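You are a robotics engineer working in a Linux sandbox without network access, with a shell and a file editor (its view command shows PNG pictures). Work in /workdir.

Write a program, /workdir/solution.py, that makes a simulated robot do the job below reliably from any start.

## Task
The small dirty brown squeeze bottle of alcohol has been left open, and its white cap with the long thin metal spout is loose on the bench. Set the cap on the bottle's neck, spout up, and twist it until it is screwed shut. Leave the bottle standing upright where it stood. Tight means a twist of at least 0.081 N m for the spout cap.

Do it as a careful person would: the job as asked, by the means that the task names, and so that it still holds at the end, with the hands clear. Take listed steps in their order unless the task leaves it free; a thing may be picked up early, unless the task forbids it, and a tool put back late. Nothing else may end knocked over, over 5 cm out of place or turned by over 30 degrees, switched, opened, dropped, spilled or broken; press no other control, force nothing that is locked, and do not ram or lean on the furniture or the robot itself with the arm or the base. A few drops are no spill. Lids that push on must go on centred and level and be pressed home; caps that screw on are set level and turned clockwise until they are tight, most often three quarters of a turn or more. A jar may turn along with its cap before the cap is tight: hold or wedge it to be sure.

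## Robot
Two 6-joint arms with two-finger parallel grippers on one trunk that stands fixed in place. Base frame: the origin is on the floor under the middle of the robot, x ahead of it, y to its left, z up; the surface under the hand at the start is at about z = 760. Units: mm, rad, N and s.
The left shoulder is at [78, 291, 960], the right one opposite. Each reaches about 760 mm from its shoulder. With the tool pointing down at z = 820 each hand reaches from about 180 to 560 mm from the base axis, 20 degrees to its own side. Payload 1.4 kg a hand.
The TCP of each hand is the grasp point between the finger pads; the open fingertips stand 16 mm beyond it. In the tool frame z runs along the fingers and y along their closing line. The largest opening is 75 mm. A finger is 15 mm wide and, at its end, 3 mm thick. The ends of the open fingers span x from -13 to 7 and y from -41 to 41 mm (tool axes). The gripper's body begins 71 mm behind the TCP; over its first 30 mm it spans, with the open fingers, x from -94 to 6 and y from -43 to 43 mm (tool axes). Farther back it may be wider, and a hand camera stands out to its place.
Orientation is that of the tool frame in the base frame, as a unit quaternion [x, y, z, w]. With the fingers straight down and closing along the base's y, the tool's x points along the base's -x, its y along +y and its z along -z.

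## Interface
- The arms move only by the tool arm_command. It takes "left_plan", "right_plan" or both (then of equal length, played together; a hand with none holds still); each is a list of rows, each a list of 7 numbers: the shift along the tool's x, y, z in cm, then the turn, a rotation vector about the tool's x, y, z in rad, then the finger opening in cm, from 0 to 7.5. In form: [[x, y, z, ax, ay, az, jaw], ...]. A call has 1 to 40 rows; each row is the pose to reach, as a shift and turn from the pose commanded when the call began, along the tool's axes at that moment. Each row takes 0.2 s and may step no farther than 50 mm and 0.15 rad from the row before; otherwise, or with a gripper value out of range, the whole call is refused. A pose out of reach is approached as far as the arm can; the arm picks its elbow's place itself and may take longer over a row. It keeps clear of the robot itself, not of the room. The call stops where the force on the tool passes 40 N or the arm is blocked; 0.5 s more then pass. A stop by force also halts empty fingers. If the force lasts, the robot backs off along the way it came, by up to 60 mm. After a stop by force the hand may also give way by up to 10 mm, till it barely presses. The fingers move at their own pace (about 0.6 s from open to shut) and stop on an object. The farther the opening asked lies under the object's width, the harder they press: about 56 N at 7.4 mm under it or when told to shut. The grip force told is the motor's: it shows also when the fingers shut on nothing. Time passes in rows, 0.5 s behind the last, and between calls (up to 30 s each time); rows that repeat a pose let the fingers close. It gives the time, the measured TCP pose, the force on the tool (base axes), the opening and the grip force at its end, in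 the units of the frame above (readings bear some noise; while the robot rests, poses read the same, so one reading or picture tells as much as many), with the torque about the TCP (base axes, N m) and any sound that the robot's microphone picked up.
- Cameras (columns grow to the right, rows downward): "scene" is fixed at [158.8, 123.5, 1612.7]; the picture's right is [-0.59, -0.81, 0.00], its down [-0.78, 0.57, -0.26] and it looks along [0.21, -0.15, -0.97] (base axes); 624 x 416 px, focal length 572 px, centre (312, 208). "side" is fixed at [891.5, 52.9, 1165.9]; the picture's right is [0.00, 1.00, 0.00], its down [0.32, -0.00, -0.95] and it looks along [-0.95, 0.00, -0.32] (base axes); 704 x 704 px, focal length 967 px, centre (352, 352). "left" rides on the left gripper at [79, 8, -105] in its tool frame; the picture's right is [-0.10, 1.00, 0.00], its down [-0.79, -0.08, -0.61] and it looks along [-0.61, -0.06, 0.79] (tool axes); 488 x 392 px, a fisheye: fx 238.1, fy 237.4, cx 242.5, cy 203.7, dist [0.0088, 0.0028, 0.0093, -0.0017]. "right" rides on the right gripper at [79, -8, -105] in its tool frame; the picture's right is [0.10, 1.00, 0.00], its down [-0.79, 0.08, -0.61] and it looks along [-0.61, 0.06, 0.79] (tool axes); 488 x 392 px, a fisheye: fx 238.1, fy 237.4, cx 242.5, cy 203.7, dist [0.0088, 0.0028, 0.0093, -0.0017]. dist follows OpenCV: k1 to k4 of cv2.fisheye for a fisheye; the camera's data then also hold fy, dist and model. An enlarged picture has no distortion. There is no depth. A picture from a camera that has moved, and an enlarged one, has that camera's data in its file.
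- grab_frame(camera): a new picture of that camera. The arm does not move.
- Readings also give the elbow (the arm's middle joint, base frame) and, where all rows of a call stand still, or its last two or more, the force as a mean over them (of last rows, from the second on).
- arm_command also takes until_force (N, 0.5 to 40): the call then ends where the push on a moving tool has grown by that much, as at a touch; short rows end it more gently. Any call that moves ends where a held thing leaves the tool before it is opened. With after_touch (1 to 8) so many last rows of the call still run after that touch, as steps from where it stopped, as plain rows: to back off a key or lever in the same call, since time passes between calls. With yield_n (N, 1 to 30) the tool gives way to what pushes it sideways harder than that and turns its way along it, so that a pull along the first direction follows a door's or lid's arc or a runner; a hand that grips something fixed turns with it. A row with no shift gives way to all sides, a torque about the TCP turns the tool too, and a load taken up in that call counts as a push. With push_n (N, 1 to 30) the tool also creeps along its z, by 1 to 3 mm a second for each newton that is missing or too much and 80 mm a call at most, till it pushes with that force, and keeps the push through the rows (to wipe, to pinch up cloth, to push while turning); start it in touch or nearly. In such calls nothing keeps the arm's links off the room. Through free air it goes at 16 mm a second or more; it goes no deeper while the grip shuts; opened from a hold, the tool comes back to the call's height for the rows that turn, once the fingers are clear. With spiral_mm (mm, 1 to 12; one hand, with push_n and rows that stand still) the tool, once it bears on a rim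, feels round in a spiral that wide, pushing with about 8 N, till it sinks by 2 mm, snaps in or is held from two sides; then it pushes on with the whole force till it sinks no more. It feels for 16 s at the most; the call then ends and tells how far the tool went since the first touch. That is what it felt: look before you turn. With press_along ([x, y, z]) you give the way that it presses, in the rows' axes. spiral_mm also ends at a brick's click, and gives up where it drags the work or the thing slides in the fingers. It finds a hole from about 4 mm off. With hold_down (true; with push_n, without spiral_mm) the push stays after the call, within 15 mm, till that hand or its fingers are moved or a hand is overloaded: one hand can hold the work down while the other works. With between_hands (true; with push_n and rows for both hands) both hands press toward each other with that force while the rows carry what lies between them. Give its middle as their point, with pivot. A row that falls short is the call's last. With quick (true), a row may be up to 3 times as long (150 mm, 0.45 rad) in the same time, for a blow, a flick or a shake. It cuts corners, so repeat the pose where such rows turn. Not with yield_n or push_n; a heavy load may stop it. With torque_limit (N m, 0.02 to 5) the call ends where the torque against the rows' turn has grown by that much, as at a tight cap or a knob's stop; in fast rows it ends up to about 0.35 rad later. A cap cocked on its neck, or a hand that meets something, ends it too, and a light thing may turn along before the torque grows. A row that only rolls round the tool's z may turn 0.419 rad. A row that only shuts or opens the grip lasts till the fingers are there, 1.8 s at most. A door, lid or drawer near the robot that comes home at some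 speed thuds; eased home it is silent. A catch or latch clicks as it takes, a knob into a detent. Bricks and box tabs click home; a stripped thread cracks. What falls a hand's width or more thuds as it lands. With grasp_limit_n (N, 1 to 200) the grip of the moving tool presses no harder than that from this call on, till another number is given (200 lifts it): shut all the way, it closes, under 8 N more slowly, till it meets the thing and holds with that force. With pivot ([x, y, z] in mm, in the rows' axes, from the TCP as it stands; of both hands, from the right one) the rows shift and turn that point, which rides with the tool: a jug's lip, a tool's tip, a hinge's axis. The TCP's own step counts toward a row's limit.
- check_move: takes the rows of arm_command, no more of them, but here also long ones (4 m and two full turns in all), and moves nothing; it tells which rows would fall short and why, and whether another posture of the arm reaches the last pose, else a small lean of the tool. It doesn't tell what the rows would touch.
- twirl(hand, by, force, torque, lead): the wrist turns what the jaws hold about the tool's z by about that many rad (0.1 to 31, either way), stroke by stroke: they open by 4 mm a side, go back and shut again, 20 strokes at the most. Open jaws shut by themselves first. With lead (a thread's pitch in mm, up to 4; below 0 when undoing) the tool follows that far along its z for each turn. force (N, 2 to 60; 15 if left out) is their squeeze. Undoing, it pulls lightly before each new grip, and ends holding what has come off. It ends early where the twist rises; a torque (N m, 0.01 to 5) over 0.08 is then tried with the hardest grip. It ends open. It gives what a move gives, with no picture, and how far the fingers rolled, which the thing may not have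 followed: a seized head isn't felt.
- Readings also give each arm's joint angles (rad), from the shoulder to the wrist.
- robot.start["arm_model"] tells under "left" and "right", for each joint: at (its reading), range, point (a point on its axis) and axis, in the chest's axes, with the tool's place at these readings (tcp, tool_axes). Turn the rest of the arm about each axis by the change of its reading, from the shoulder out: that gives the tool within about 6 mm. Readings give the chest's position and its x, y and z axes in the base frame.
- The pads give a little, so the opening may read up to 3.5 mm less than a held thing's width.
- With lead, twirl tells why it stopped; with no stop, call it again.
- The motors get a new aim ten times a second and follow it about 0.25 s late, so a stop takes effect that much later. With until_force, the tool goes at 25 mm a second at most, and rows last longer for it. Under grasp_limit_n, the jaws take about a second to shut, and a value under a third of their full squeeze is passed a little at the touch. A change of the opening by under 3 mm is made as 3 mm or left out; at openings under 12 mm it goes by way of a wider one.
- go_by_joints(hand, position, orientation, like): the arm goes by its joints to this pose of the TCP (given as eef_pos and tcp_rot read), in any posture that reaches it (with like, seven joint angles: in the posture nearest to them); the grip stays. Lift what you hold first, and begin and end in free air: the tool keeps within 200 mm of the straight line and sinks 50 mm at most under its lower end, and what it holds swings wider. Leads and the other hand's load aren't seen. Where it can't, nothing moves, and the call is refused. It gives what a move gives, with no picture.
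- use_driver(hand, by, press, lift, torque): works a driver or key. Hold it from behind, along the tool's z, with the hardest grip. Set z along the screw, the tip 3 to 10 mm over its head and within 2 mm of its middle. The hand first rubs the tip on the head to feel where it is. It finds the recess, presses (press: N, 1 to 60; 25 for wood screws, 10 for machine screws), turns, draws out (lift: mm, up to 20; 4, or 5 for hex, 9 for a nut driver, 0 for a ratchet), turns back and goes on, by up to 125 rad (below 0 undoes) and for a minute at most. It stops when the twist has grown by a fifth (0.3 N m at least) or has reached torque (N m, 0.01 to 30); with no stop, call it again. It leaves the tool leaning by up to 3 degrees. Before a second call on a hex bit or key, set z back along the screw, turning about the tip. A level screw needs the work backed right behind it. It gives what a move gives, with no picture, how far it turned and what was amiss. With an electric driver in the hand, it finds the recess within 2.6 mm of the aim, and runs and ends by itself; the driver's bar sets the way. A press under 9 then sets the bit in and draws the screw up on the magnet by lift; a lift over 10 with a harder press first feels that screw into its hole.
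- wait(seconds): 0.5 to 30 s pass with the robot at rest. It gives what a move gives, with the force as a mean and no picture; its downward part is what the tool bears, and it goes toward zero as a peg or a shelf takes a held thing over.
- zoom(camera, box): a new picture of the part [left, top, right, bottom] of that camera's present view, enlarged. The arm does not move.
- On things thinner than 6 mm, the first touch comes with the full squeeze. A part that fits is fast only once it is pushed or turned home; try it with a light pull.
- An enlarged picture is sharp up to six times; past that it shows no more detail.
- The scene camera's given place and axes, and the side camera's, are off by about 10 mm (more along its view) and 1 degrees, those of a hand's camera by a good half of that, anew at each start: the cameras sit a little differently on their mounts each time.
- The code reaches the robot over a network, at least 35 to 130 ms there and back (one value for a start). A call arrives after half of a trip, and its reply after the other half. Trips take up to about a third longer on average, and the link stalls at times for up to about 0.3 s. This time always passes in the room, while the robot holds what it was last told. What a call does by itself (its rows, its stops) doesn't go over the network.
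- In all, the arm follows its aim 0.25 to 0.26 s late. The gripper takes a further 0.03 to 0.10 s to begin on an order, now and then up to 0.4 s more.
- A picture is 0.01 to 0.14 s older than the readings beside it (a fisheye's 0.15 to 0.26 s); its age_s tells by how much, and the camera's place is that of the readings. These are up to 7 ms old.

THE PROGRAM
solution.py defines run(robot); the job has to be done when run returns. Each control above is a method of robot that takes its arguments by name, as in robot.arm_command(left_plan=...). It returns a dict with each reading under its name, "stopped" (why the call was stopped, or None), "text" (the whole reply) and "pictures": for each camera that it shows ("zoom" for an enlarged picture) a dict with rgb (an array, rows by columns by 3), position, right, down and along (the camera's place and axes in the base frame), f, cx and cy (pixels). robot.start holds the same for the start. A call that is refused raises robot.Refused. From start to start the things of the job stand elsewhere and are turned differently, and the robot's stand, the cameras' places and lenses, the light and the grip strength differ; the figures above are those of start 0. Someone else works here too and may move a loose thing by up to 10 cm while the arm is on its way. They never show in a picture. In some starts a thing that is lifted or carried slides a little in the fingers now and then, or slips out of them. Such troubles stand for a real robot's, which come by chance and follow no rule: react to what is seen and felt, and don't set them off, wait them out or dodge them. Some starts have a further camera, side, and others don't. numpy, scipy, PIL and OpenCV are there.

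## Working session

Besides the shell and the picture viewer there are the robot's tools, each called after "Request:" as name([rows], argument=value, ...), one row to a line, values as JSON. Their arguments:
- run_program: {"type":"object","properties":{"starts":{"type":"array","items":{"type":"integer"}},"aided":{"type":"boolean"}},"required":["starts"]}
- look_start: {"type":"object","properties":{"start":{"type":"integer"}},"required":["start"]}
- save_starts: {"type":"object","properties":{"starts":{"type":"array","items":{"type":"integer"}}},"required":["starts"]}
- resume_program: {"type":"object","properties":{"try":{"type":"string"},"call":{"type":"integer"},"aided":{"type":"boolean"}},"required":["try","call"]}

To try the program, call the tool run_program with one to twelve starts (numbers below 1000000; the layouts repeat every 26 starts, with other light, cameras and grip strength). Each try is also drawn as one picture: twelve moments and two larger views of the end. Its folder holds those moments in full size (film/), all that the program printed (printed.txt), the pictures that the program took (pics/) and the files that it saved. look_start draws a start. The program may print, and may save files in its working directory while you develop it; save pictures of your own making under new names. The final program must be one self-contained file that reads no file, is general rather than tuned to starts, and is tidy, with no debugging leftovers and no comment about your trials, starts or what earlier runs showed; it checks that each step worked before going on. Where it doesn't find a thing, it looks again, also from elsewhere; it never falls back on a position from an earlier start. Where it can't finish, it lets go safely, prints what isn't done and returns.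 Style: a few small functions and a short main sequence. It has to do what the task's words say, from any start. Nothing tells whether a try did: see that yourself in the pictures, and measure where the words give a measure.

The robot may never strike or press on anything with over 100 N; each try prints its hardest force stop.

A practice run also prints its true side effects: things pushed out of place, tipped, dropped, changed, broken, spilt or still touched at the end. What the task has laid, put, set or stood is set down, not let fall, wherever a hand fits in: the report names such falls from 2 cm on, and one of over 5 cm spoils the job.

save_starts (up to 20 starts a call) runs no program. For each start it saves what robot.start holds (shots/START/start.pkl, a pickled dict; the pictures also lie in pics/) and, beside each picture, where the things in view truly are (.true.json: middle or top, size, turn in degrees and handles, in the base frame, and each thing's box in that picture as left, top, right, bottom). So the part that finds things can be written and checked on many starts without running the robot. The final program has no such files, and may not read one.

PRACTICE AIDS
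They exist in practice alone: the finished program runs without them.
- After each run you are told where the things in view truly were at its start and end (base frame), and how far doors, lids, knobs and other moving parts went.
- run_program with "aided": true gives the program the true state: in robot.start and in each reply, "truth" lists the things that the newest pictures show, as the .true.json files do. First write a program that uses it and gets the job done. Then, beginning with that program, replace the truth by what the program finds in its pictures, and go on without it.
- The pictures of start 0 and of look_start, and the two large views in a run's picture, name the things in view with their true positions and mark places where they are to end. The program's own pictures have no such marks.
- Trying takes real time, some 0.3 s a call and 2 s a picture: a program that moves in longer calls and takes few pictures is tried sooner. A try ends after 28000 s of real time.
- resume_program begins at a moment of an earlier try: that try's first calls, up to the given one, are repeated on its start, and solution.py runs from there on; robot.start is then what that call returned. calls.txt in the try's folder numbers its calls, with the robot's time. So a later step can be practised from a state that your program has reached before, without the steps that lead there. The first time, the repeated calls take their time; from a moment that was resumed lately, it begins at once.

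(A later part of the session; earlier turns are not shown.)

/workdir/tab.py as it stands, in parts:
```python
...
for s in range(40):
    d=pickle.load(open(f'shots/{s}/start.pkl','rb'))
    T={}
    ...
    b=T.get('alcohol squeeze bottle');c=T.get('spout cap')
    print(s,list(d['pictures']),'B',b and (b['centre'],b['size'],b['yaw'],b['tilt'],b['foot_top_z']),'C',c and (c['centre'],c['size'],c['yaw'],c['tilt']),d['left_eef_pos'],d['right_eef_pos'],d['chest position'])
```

View /workdir/v/scene0.png

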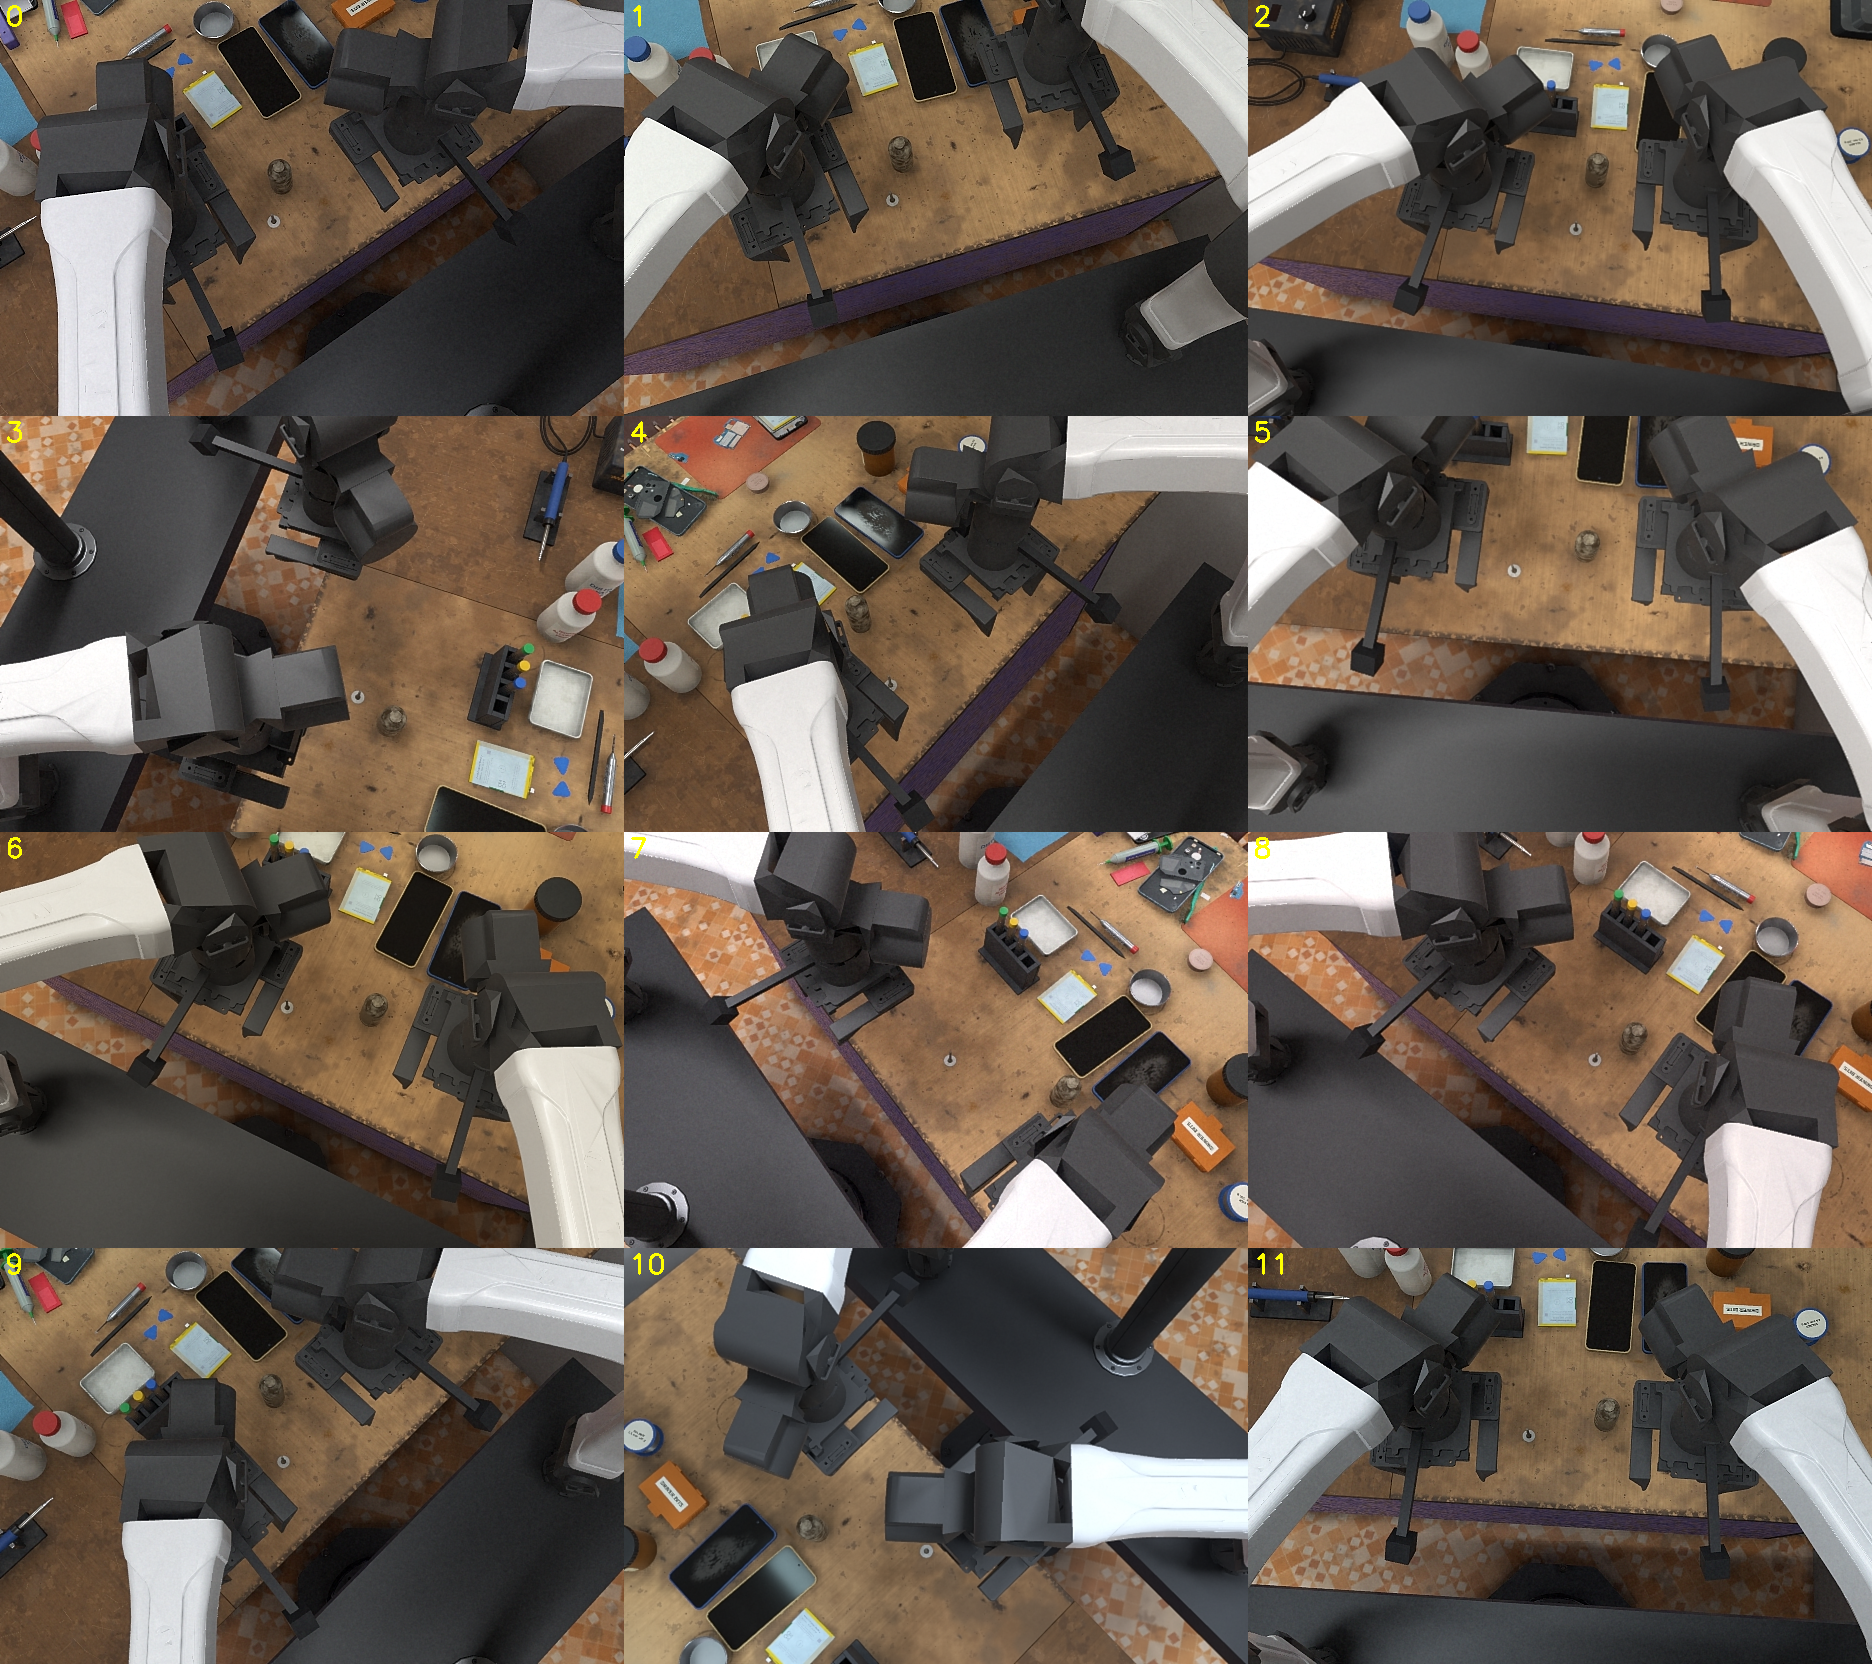

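View /workdir/v/scene1.png

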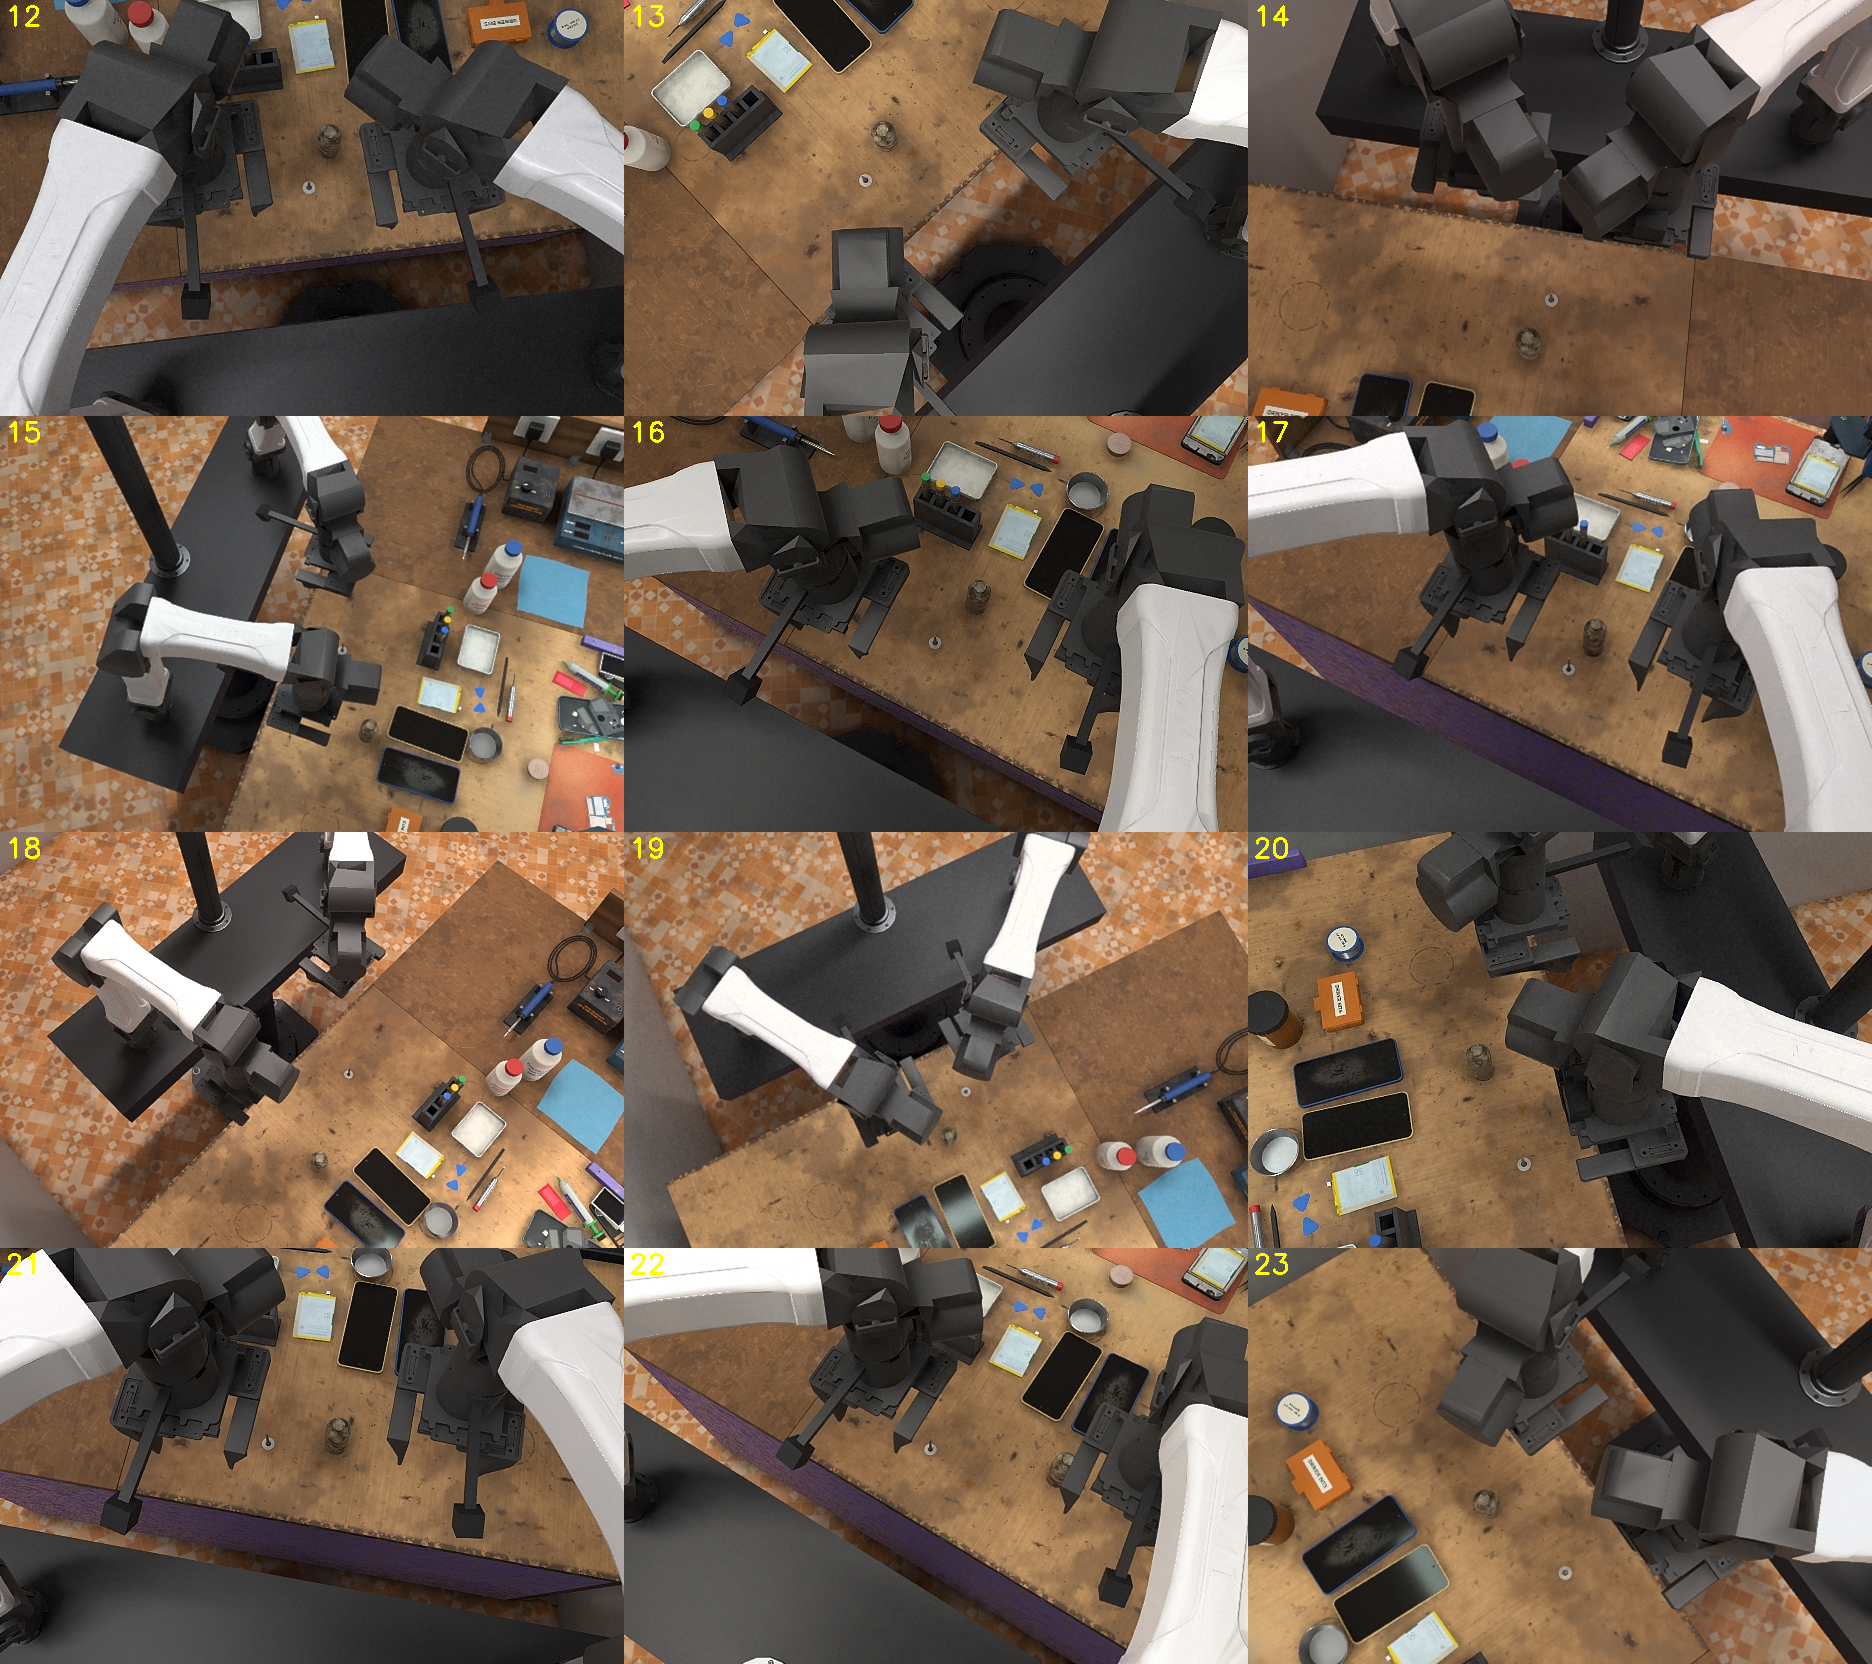

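```bash
cd /workdir; python3 - <<'E'
import pickle,numpy as np,cv2
ims=[]
for s in range(0,12):
    d=pickle.load(open(f'shots/{s}/start.pkl','rb'))
    im=d['pictures']['side']['rgb'][:,:,::-1].copy()
    im=cv2.resize(im,(400,400),interpolation=cv2.INTER_AREA)
    cv2.putText(im,str(s),(5,25),0,0.9,(0,255,255),2)
    ims.append(im)
cv2.imwrite(f'v/side.png',np.vstack([np.hstack(ims[i:i+4]) for i in range(0,12,4)]))
for s in range(40):
    d=pickle.load(open(f'shots/{s}/start.pkl','rb'))
    print(s,*[(c,p['rgb'].shape[:2],p['f'],p['position'].round().tolist() if c in('scene','side') else (p['cx'],p['cy'])) for c,p in d['pictures'].items()])
E
```

```text
0 ('scene', (416, 624), 571.5, [159.0, 124.0, 1613.0]) ('right', (392, 488), 238.1, (242.5, 203.7)) ('left', (392, 488), 238.1, (242.5, 203.7)) ('side', (704, 704), 967.1, [892.0, 53.0, 1166.0])
1 ('scene', (416, 624), 559.8, [121.0, -33.0, 1603.0]) ('right', (392, 488), 238.1, (242.5, 203.7)) ('left', (392, 488), 238.1, (242.5, 203.7)) ('side', (704, 704), 967.1, [840.0, -303.0, 1226.0])
2 ('scene', (416, 624), 545.1, [115.0, -64.0, 1614.0]) ('right', (392, 488), 238.1, (242.5, 203.7)) ('left', (392, 488), 238.1, (242.5, 203.7)) ('side', (704, 704), 967.1, [895.0, -262.0, 1162.0])
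3 ('scene', (416, 624), 571.5, [394.0, -213.0, 1600.0]) ('right', (392, 488), 238.1, (242.5, 203.7)) ('left', (392, 488), 238.1, (242.5, 203.7)) ('side', (704, 704), 967.1, [1309.0, 46.0, 1158.0])
4 ('scene', (416, 624), 571.5, [171.0, 174.0, 1606.0]) ('right', (392, 488), 238.1, (242.5, 203.7)) ('left', (392, 488), 238.1, (242.5, 203.7)) ('side', (704, 704), 967.1, [962.0, 210.0, 1186.0])
5 ('scene', (416, 624), 571.5, [216.0, -17.0, 1623.0]) ('right', (392, 488), 238.1, (242.5, 203.7)) ('left', (392, 488), 238.1, (242.5, 203.7)) ('side', (704, 704), 967.1, [881.0, -168.0, 1118.0])
6 ('scene', (416, 624), 571.5, [166.0, -56.0, 1616.0]) ('right', (392, 488), 238.1, (242.5, 203.7)) ('left', (392, 488), 238.1, (242.5, 203.7)) ('side', (704, 704), 967.1, [828.0, -286.0, 1202.0])
7 ('scene', (416, 624), 571.5, [227.0, -248.0, 1630.0]) ('right', (392, 488), 238.1, (242.5, 203.7)) ('left', (392, 488), 238.1, (242.5, 203.7)) ('side', (704, 704), 967.1, [850.0, 281.0, 1221.0])
8 ('scene', (416, 624), 571.5, [170.0, -113.0, 1612.0]) ('right', (392, 488), 238.1, (242.5, 203.7)) ('left', (392, 488), 238.1, (242.5, 203.7)) ('side', (704, 704), 967.1, [864.0, -147.0, 1236.0])
9 ('scene', (416, 624), 571.5, [211.0, 24.0, 1636.0]) ('right', (392, 488), 238.1, (242.5, 203.7)) ('left', (392, 488), 238.1, (242.5, 203.7)) ('side', (704, 704), 967.1, [887.0, -262.0, 1190.0])
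10 ('scene', (416, 624), 571.5, [392.0, 55.0, 1635.0]) ('right', (392, 488), 238.1, (242.5, 203.7)) ('left', (392, 488), 238.1, (242.5, 203.7)) ('side', (704, 704), 967.1, [964.0, -1.0, 1095.0])
11 ('scene', (416, 624), 571.5, [208.0, -5.0, 1620.0]) ('right', (392, 488), 238.1, (242.5, 203.7)) ('left', (392, 488), 238.1, (242.5, 203.7)) ('side', (704, 704), 967.1, [1290.0, -156.0, 1144.0])
12 ('scene', (416, 624), 571.5, [180.0, 67.0, 1621.0]) ('right', (392, 488), 238.1, (242.5, 203.7)) ('left', (392, 488), 238.1, (242.5, 203.7)) ('side', (704, 704), 967.1, [891.0, -26.0, 1191.0])
13 ('scene', (416, 624), 571.5, [326.0, 8.0, 1614.0]) ('right', (392, 488), 238.1, (242.5, 203.7)) ('left', (392, 488), 238.1, (242.5, 203.7)) ('side', (704, 704), 967.1, [861.0, -411.0, 1123.0])
14 ('scene', (416, 624), 571.5, [522.0, 0.0, 1590.0]) ('right', (392, 488), 238.1, (242.5, 203.7)) ('left', (392, 488), 238.1, (242.5, 203.7)) ('side', (704, 704), 967.1, [873.0, 255.0, 1078.0])
15 ('scene', (416, 624), 571.5, [443.0, -472.0, 1931.0]) ('right', (392, 488), 238.1, (242.5, 203.7)) ('left', (392, 488), 238.1, (242.5, 203.7)) ('side', (704, 704), 967.1, [954.0, 68.0, 1124.0])
16 ('scene', (416, 624), 571.5, [170.0, -132.0, 1626.0]) ('right', (392, 488), 238.1, (242.5, 203.7)) ('left', (392, 488), 238.1, (242.5, 203.7)) ('side', (704, 704), 967.1, [893.0, -233.0, 1214.0])
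17 ('scene', (416, 624), 571.5, [46.0, -131.0, 1578.0]) ('right', (392, 488), 238.1, (242.5, 203.7)) ('left', (392, 488), 238.1, (242.5, 203.7)) ('side', (704, 704), 967.1, [616.0, 493.0, 1154.0])
18 ('scene', (416, 624), 571.5, [628.0, -396.0, 1936.0]) ('right', (392, 488), 238.1, (242.5, 203.7)) ('left', (392, 488), 238.1, (242.5, 203.7)) ('side', (704, 704), 878.7, [749.0, 435.0, 1154.0])
19 ('scene', (416, 624), 571.5, [422.0, -97.0, 1970.0]) ('right', (392, 488), 238.1, (242.5, 203.7)) ('left', (392, 488), 238.1, (242.5, 203.7)) ('side', (704, 704), 967.1, [888.0, 193.0, 1086.0])
20 ('scene', (416, 624), 571.5, [406.0, 221.0, 1575.0]) ('right', (392, 488), 238.1, (242.5, 203.7)) ('left', (392, 488), 238.1, (242.5, 203.7)) ('side', (704, 704), 967.1, [932.0, 71.0, 1161.0])
21 ('scene', (416, 624), 571.5, [98.0, -48.0, 1595.0]) ('right', (392, 488), 238.1, (242.5, 203.7)) ('left', (392, 488), 238.1, (242.5, 203.7)) ('side', (704, 704), 967.1, [418.0, 577.0, 1123.0])
22 ('scene', (416, 624), 571.5, [99.0, -159.0, 1619.0]) ('right', (392, 488), 238.1, (242.5, 203.7)) ('left', (392, 488), 238.1, (242.5, 203.7)) ('side', (704, 704), 960.3, [840.0, 233.0, 1199.0])
23 ('scene', (416, 624), 571.5, [425.0, 20.0, 1620.0]) ('right', (392, 488), 238.1, (242.5, 203.7)) ('left', (392, 488), 238.1, (242.5, 203.7)) ('side', (704, 704), 967.1, [918.0, 92.0, 1211.0])
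24 ('scene', (416, 624), 571.5, [152.0, -162.0, 1607.0]) ('right', (392, 488), 238.1, (242.5, 203.7)) ('left', (392, 488), 238.1, (242.5, 203.7)) ('side', (704, 704), 967.1, [462.0, 505.0, 1125.0])
25 ('scene', (416, 624), 571.5, [174.0, -149.0, 1609.0]) ('right', (392, 488), 238.1, (242.5, 203.7)) ('left', (392, 488), 238.1, (242.5, 203.7)) ('side', (704, 704), 967.1, [456.0, 496.0, 1150.0])
26 ('scene', (416, 624), 571.5, [101.0, 87.0, 1604.0]) ('right', (392, 488), 238.1, (242.5, 203.7)) ('left', (392, 488), 238.1, (242.5, 203.7)) ('side', (704, 704), 967.1, [873.0, 237.0, 1138.0])
27 ('scene', (416, 624), 571.5, [208.0, 79.0, 1608.0]) ('right', (392, 488), 238.1, (242.5, 203.7)) ('left', (392, 488), 238.1, (242.5, 203.7)) ('side', (704, 704), 967.1, [867.0, 54.0, 1230.0])
28 ('scene', (416, 624), 571.5, [244.0, 10.0, 1631.0]) ('right', (392, 488), 238.1, (242.5, 203.7)) ('left', (392, 488), 238.1, (242.5, 203.7)) ('side', (704, 704), 967.1, [775.0, -503.0, 1146.0])
29 ('scene', (416, 624), 571.5, [-47.0, 26.0, 1902.0]) ('right', (392, 488), 238.1, (242.5, 203.7)) ('left', (392, 488), 238.1, (242.5, 203.7)) ('side', (704, 704), 967.1, [228.0, 585.0, 1081.0])
30 ('scene', (416, 624), 571.5, [363.0, 101.0, 1638.0]) ('right', (392, 488), 238.1, (242.5, 203.7)) ('left', (392, 488), 238.1, (242.5, 203.7)) ('side', (704, 704), 967.1, [872.0, 349.0, 1212.0])
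31 ('scene', (416, 624), 571.5, [162.0, -87.0, 1612.0]) ('right', (392, 488), 238.1, (242.5, 203.7)) ('left', (392, 488), 238.1, (242.5, 203.7)) ('side', (704, 704), 967.1, [908.0, -25.0, 1082.0])
32 ('scene', (416, 624), 571.5, [63.0, 10.0, 1596.0]) ('right', (392, 488), 238.1, (242.5, 203.7)) ('left', (392, 488), 238.1, (242.5, 203.7)) ('side', (704, 704), 967.1, [1106.0, 445.0, 1303.0])
33 ('scene', (416, 624), 539.0, [428.0, -199.0, 1642.0]) ('right', (392, 488), 238.1, (242.5, 203.7)) ('left', (392, 488), 238.1, (242.5, 203.7)) ('side', (704, 704), 928.1, [848.0, 288.0, 1220.0])
34 ('scene', (416, 624), 571.5, [73.0, 7.0, 1588.0]) ('right', (392, 488), 238.1, (242.5, 203.7)) ('left', (392, 488), 238.1, (242.5, 203.7)) ('side', (704, 704), 967.1, [861.0, -219.0, 1207.0])
35 ('scene', (416, 624), 562.0, [186.0, 43.0, 1632.0]) ('right', (392, 488), 238.1, (242.5, 203.7)) ('left', (392, 488), 238.1, (242.5, 203.7)) ('side', (704, 704), 967.1, [934.0, -167.0, 1118.0])
36 ('scene', (416, 624), 571.5, [241.0, -276.0, 1633.0]) ('right', (392, 488), 238.1, (242.5, 203.7)) ('left', (392, 488), 238.1, (242.5, 203.7)) ('side', (704, 704), 967.1, [853.0, 235.0, 1208.0])
37 ('scene', (416, 624), 568.7, [238.0, 42.0, 1622.0]) ('right', (392, 488), 238.1, (242.5, 203.7)) ('left', (392, 488), 238.1, (242.5, 203.7)) ('side', (704, 704), 967.1, [938.0, 22.0, 1160.0])
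38 ('scene', (416, 624), 571.5, [74.0, 103.0, 1591.0]) ('right', (392, 488), 238.1, (242.5, 203.7)) ('left', (392, 488), 238.1, (242.5, 203.7)) ('side', (704, 704), 967.1, [881.0, 19.0, 1225.0])
39 ('scene', (416, 624), 571.5, [177.0, -57.0, 1592.0]) ('right', (392, 488), 238.1, (242.5, 203.7)) ('left', (392, 488), 238.1, (242.5, 203.7)) ('side', (704, 704), 967.1, [132.0, -606.0, 1115.0])
```

View /workdir/v/side.png

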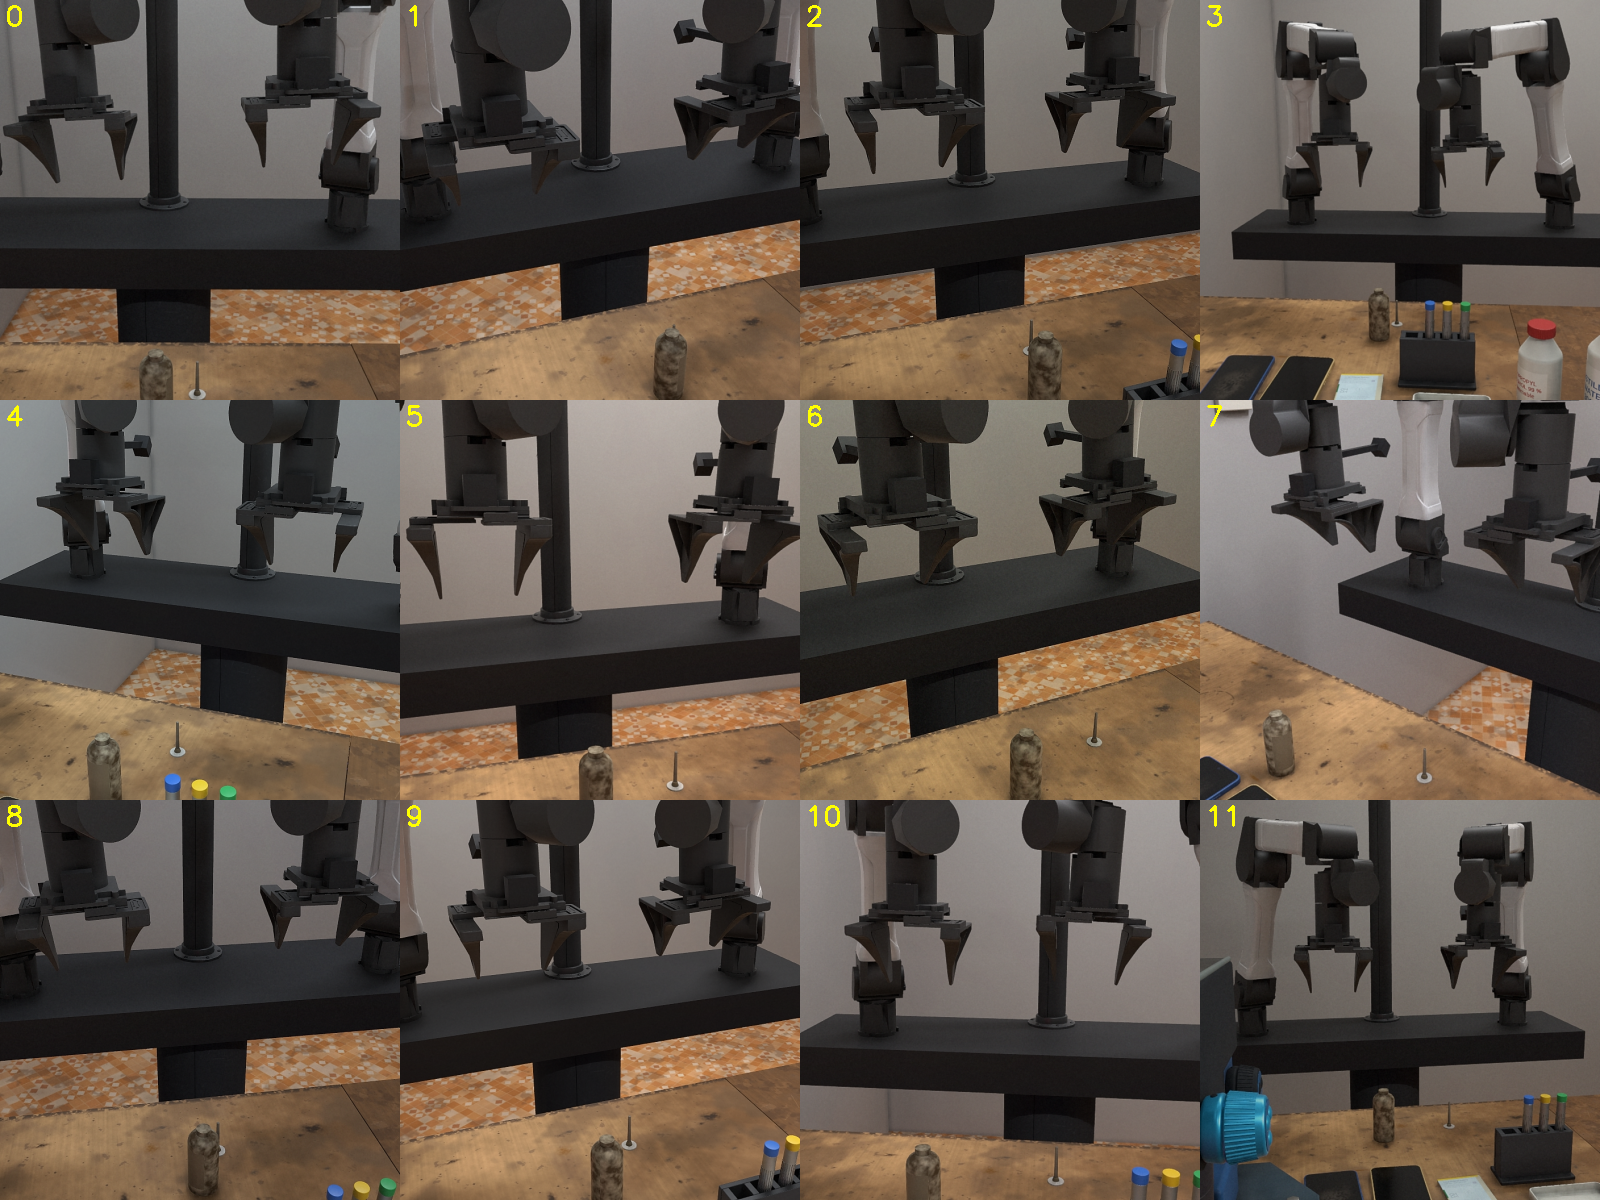

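```bash
cd /workdir; cat > solution.py <<'E'
import numpy as np, pickle
def proj(p, X):
    d=np.asarray(X,float)-p['position']
    x,y,z=d@p['right'],d@p['down'],d@p['along']
    if p.get('model')=='fisheye':
        r=np.hypot(x,y); t=np.arctan2(r,z); k=p['dist']
        td=t*(1+k[0]*t**2+k[1]*t**4+k[2]*t**6+k[3]*t**8)
        return np.array([p['cx']+p['f']*td*x/r,p['cy']+p['fy']*td*y/r])
    return np.array([p['cx']+p['f']*x/z,p['cy']+p['f']*y/z])
def run(robot):
    st=robot.start
    print(st.get('truth'))
    T={t['name']:t for t in st['truth']} if isinstance(st['truth'],list) else st['truth']
    for cam in ('side','scene','right'):
        for n in ('spout cap','alcohol squeeze bottle'):
            u=proj(st['pictures'][cam],T[n]['centre'])
            h={'side':70,'scene':40,'right':35}[cam]
            H,W=st['pictures'][cam]['rgb'].shape[:2]
            u=np.clip(u,[h,h],[W-h,H-h])
            r=robot.zoom(camera=cam,box=[int(u[0]-h),int(u[1]-h),int(u[0]+h),int(u[1]+h)])
            print(r['text'])
            print({k:{a:(b if a!='rgb' else b.shape) for a,b in v.items()} for k,v in r['pictures'].items()})
E
```

```text
(no output)
```

Request:
run_program(starts=[7], aided=true)

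```text
start 7: the program ran to its end; ended at 1 s after 6 calls; force stops 0; side effects: none; picture: runs/003_start7/film.png
truly, at the start (base frame, mm): alcohol squeeze bottle middle [510.0, -193.0, 802.0], turned 71.0 degrees; spout cap middle [410.0, -40.0, 782.0], turned 90.0 degrees; bottle side middle [515.0, -179.0, 797.0], slid to -0.0 (shut 0.0, open 5.0); flat screwdriver middle [597.0, 48.0, 822.0], turned 90.0 degrees; star screwdriver middle [597.0, 24.0, 822.0], turned 90.0 degrees; three-wing screwdriver middle [597.0, 72.0, 822.0], turned 90.0 degrees; screwdriver rack middle [595.0, 35.0, 794.0], turned 90.0 degrees; bit case lid middle [631.0, -365.0, 780.0], turned to -0.0 degrees (shut 0.0, open 110.0); customer phone middle [635.0, -245.0, 764.0], turned 92.0 degrees; bottle cap middle [660.0, 165.0, 872.0], turned 30.0 degrees; bit case middle [630.0, -365.0, 769.0], turned 90.0 degrees; customer phone middle [632.0, -158.0, 764.0], turned 88.0 degrees; solder reel middle [610.0, -470.0, 774.0], turned 110.0 degrees; replacement battery middle [635.0, -70.0, 762.0], turned 93.0 degrees; alcohol refill bottle middle [660.0, 165.0, 817.0], turned 30.0 degrees
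truly, at the end (base frame, mm): alcohol squeeze bottle middle [510.0, -193.0, 802.0], turned 71.0 degrees; spout cap middle [410.0, -40.0, 782.0], turned 90.0 degrees; bottle side middle [515.0, -179.0, 797.0], slid to -0.0 (shut 0.0, open 5.0); flat screwdriver middle [597.0, 48.0, 822.0], turned 90.0 degrees; star screwdriver middle [597.0, 24.0, 822.0], turned 90.0 degrees; three-wing screwdriver middle [597.0, 72.0, 822.0], turned 90.0 degrees; screwdriver rack middle [595.0, 35.0, 794.0], turned 90.0 degrees; bit case lid middle [631.0, -365.0, 780.0], turned to -0.0 degrees (shut 0.0, open 110.0); customer phone middle [635.0, -245.0, 764.0], turned 92.0 degrees; bottle cap middle [660.0, 165.0, 872.0], turned 30.0 degrees; bit case middle [630.0, -365.0, 769.0], turned 90.0 degrees; customer phone middle [632.0, -158.0, 764.0], turned 88.0 degrees; solder reel middle [610.0, -470.0, 774.0], turned 110.0 degrees; replacement battery middle [635.0, -70.0, 762.0], turned 93.0 degrees; alcohol refill bottle middle [660.0, 165.0, 817.0], turned 30.0 degrees
truly, parts that move: bottle side slides from 0 (shut) to 5 (open) mm: -0 at the start, -0 to -0 on the way, -0 at the end; bit case lid turns from 0 (shut) to 110 (open) degrees: -0 at the start, -0 to -0 on the way, -0 at the end
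'tilt': 0, 'foot_top_z': [760.0, 778.0]}, {'name': 'customer phone', 'centre': [632.0, -158.0, 764.0], 'size': [74.0, 158.0, 8.0], 'yaw': 88.0, 'tilt': 0, 'foot_top_z': [760.0, 768.0]}, {'name': 'solder reel', 'centre': [610.0, -470.0, 774.0], 'size': [54.0, 53.0, 28.0], 'yaw': 110.0, 'tilt': 0, 'foot_top_z': [760.0, 788.0]}, {'name': 'replacement battery', 'centre': [635.0, -70.0, 762.0], 'size': [62.0, 84.0, 4.0], 'yaw': 93.0, 'tilt': 0, 'foot_top_z': [760.0, 764.0]}, {'name': 'alcohol refill bottle', 'centre': [660.0, 165.0, 817.0], 'size': [54.0, 54.0, 115.0], 'yaw': 30.0, 'tilt': 0, 'foot_top_z': [760.0, 875.0]}]
5.03 times; it has an f, cx and cy of its own
{'zoom': {'position': array([ 849.6,  281. , 1221.2]), 'right': array([-0.6322,  0.7748,  0.    ]), 'down': array([ 0.2909,  0.2373, -0.9269]), 'along': array([-0.7181, -0.586 , -0.3754]), 'f': 4863.2, 'cx': 140.8, 'cy': -1066.1, 'age_s': 0.09, 'rgb': (704, 704, 3)}}
5.03 times; it has an f, cx and cy of its own
{'zoom': {'position': array([ 849.6,  281. , 1221.2]), 'right': array([-0.6322,  0.7748,  0.    ]), 'down': array([ 0.2909,  0.2373, -0.9269]), 'along': array([-0.7181, -0.586 , -0.3754]), 'f': 4863.2, 'cx': 1448.2, 'cy': -915.2, 'age_s': 0.106, 'rgb': (704, 704, 3)}}
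5.20 times; it has an f, cx and cy of its own
{'zoom': {'position': array([ 227. , -247.7, 1630.4]), 'right': array([ 0.7915, -0.6112,  0.    ]), 'down': array([-0.5742, -0.7437, -0.3424]), 'along': array([ 0.2092,  0.271 , -0.9396]), 'f': 2971.7, 'cx': 254.8, 'cy': 109.2, 'age_s': 0.09, 'rgb': (416, 624, 3)}}
5.20 times; it has an f, cx and cy of its own
{'zoom': {'position': array([ 227. , -247.7, 1630.4]), 'right': array([ 0.7915, -0.6112,  0.    ]), 'down': array([-0.5742, -0.7437, -0.3424]), 'along': array([ 0.2092,  0.271 , -0.9396]), 'f': 2971.7, 'cx': -348.4, 'cy': -67.6, 'age_s': 0.106, 'rgb': (416, 624, 3)}}
5.20 times; it has an f, cx and cy of its own
{'zoom': {'position': array([ 203.7, -281.8, 1104.3]), 'right': array([-0.0983,  0.9952,  0.0056]), 'down': array([0.7855, 0.0741, 0.6145]), 'along': array([ 0.611 ,  0.0648, -0.789 ]), 'f': 1238.4, 'cx': -459.0, 'cy': 310.2, 'age_s': 0.232, 'rgb': (488, 488, 3)}}
6.59 times; it has an f, cx and cy of its own
{'zoom': {'position': array([ 203.7, -281.8, 1104.3]), 'right': array([-0.0983,  0.9952,  0.0056]), 'down': array([0.7855, 0.0741, 0.6145]), 'along': array([ 0.611 ,  0.0648, -0.789 ]), 'f': 1569.3, 'cx': 31.3, 'cy': 11.6, 'age_s': 0.249, 'rgb': (488, 488, 3)}}
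```

```bash
cd /workdir; ls -R runs/003_start7 | head -60; cat runs/003_start7/calls.txt; cat > mont.py <<'E'
import sys,cv2,numpy as np
def mont(files,out,cols=3,w=500,h=None):
    ims=[]
    h=h or w
    for f in files:
        im=cv2.imread(f) if isinstance(f,str) else f
        s=min(w/im.shape[1],h/im.shape[0])
        im=cv2.resize(im,None,fx=s,fy=s,interpolation=cv2.INTER_AREA if s<1 else cv2.INTER_CUBIC)
        c=np.zeros((h,w,3),np.uint8); c[:im.shape[0],:im.shape[1]]=im[:h,:w]
        if isinstance(f,str): cv2.putText(c,'/'.join(f.split('/')[-3::2]),(3,14),0,0.45,(0,255,255),1)
        ims.append(c)
    while len(ims)%cols: ims.append(np.zeros((h,w,3),np.uint8))
    cv2.imwrite(out,np.vstack([np.hstack(ims[i:i+cols]) for i in range(0,len(ims),cols)]))
if __name__=='__main__':
    w=sys.argv[3].split('x')
    mont(sys.argv[4:],sys.argv[1],int(sys.argv[2]),int(w[0]),int(w[-1]))
E
python3 mont.py v/m.png 3 520 runs/003_start7/pics/*zoom*.png
```

```text
runs/003_start7:
calls.txt
film
film.png
pics
printed.txt
solution.py

runs/003_start7/film:
00_0s.png
01_0s.png
02_0s.png
03_0s.png
04_0s.png
05_0s.png
06_1s.png
07_1s.png
08_1s.png
09_1s.png
10_1s.png
11_1s.png

runs/003_start7/pics:
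000_left.json
000_left.png
000_right.json
000_right.png
000_scene.json
000_scene.png
000_side.json
000_side.png
001_zoom.json
001_zoom.png
002_zoom.json
002_zoom.png
003_zoom.json
003_zoom.png
004_zoom.json
004_zoom.png
005_zoom.json
005_zoom.png
006_zoom.json
006_zoom.png
1 0.1 s zoom
2 0.3 s zoom
3 0.4 s zoom
4 0.6 s zoom
5 0.7 s zoom
6 0.9 s zoom
```

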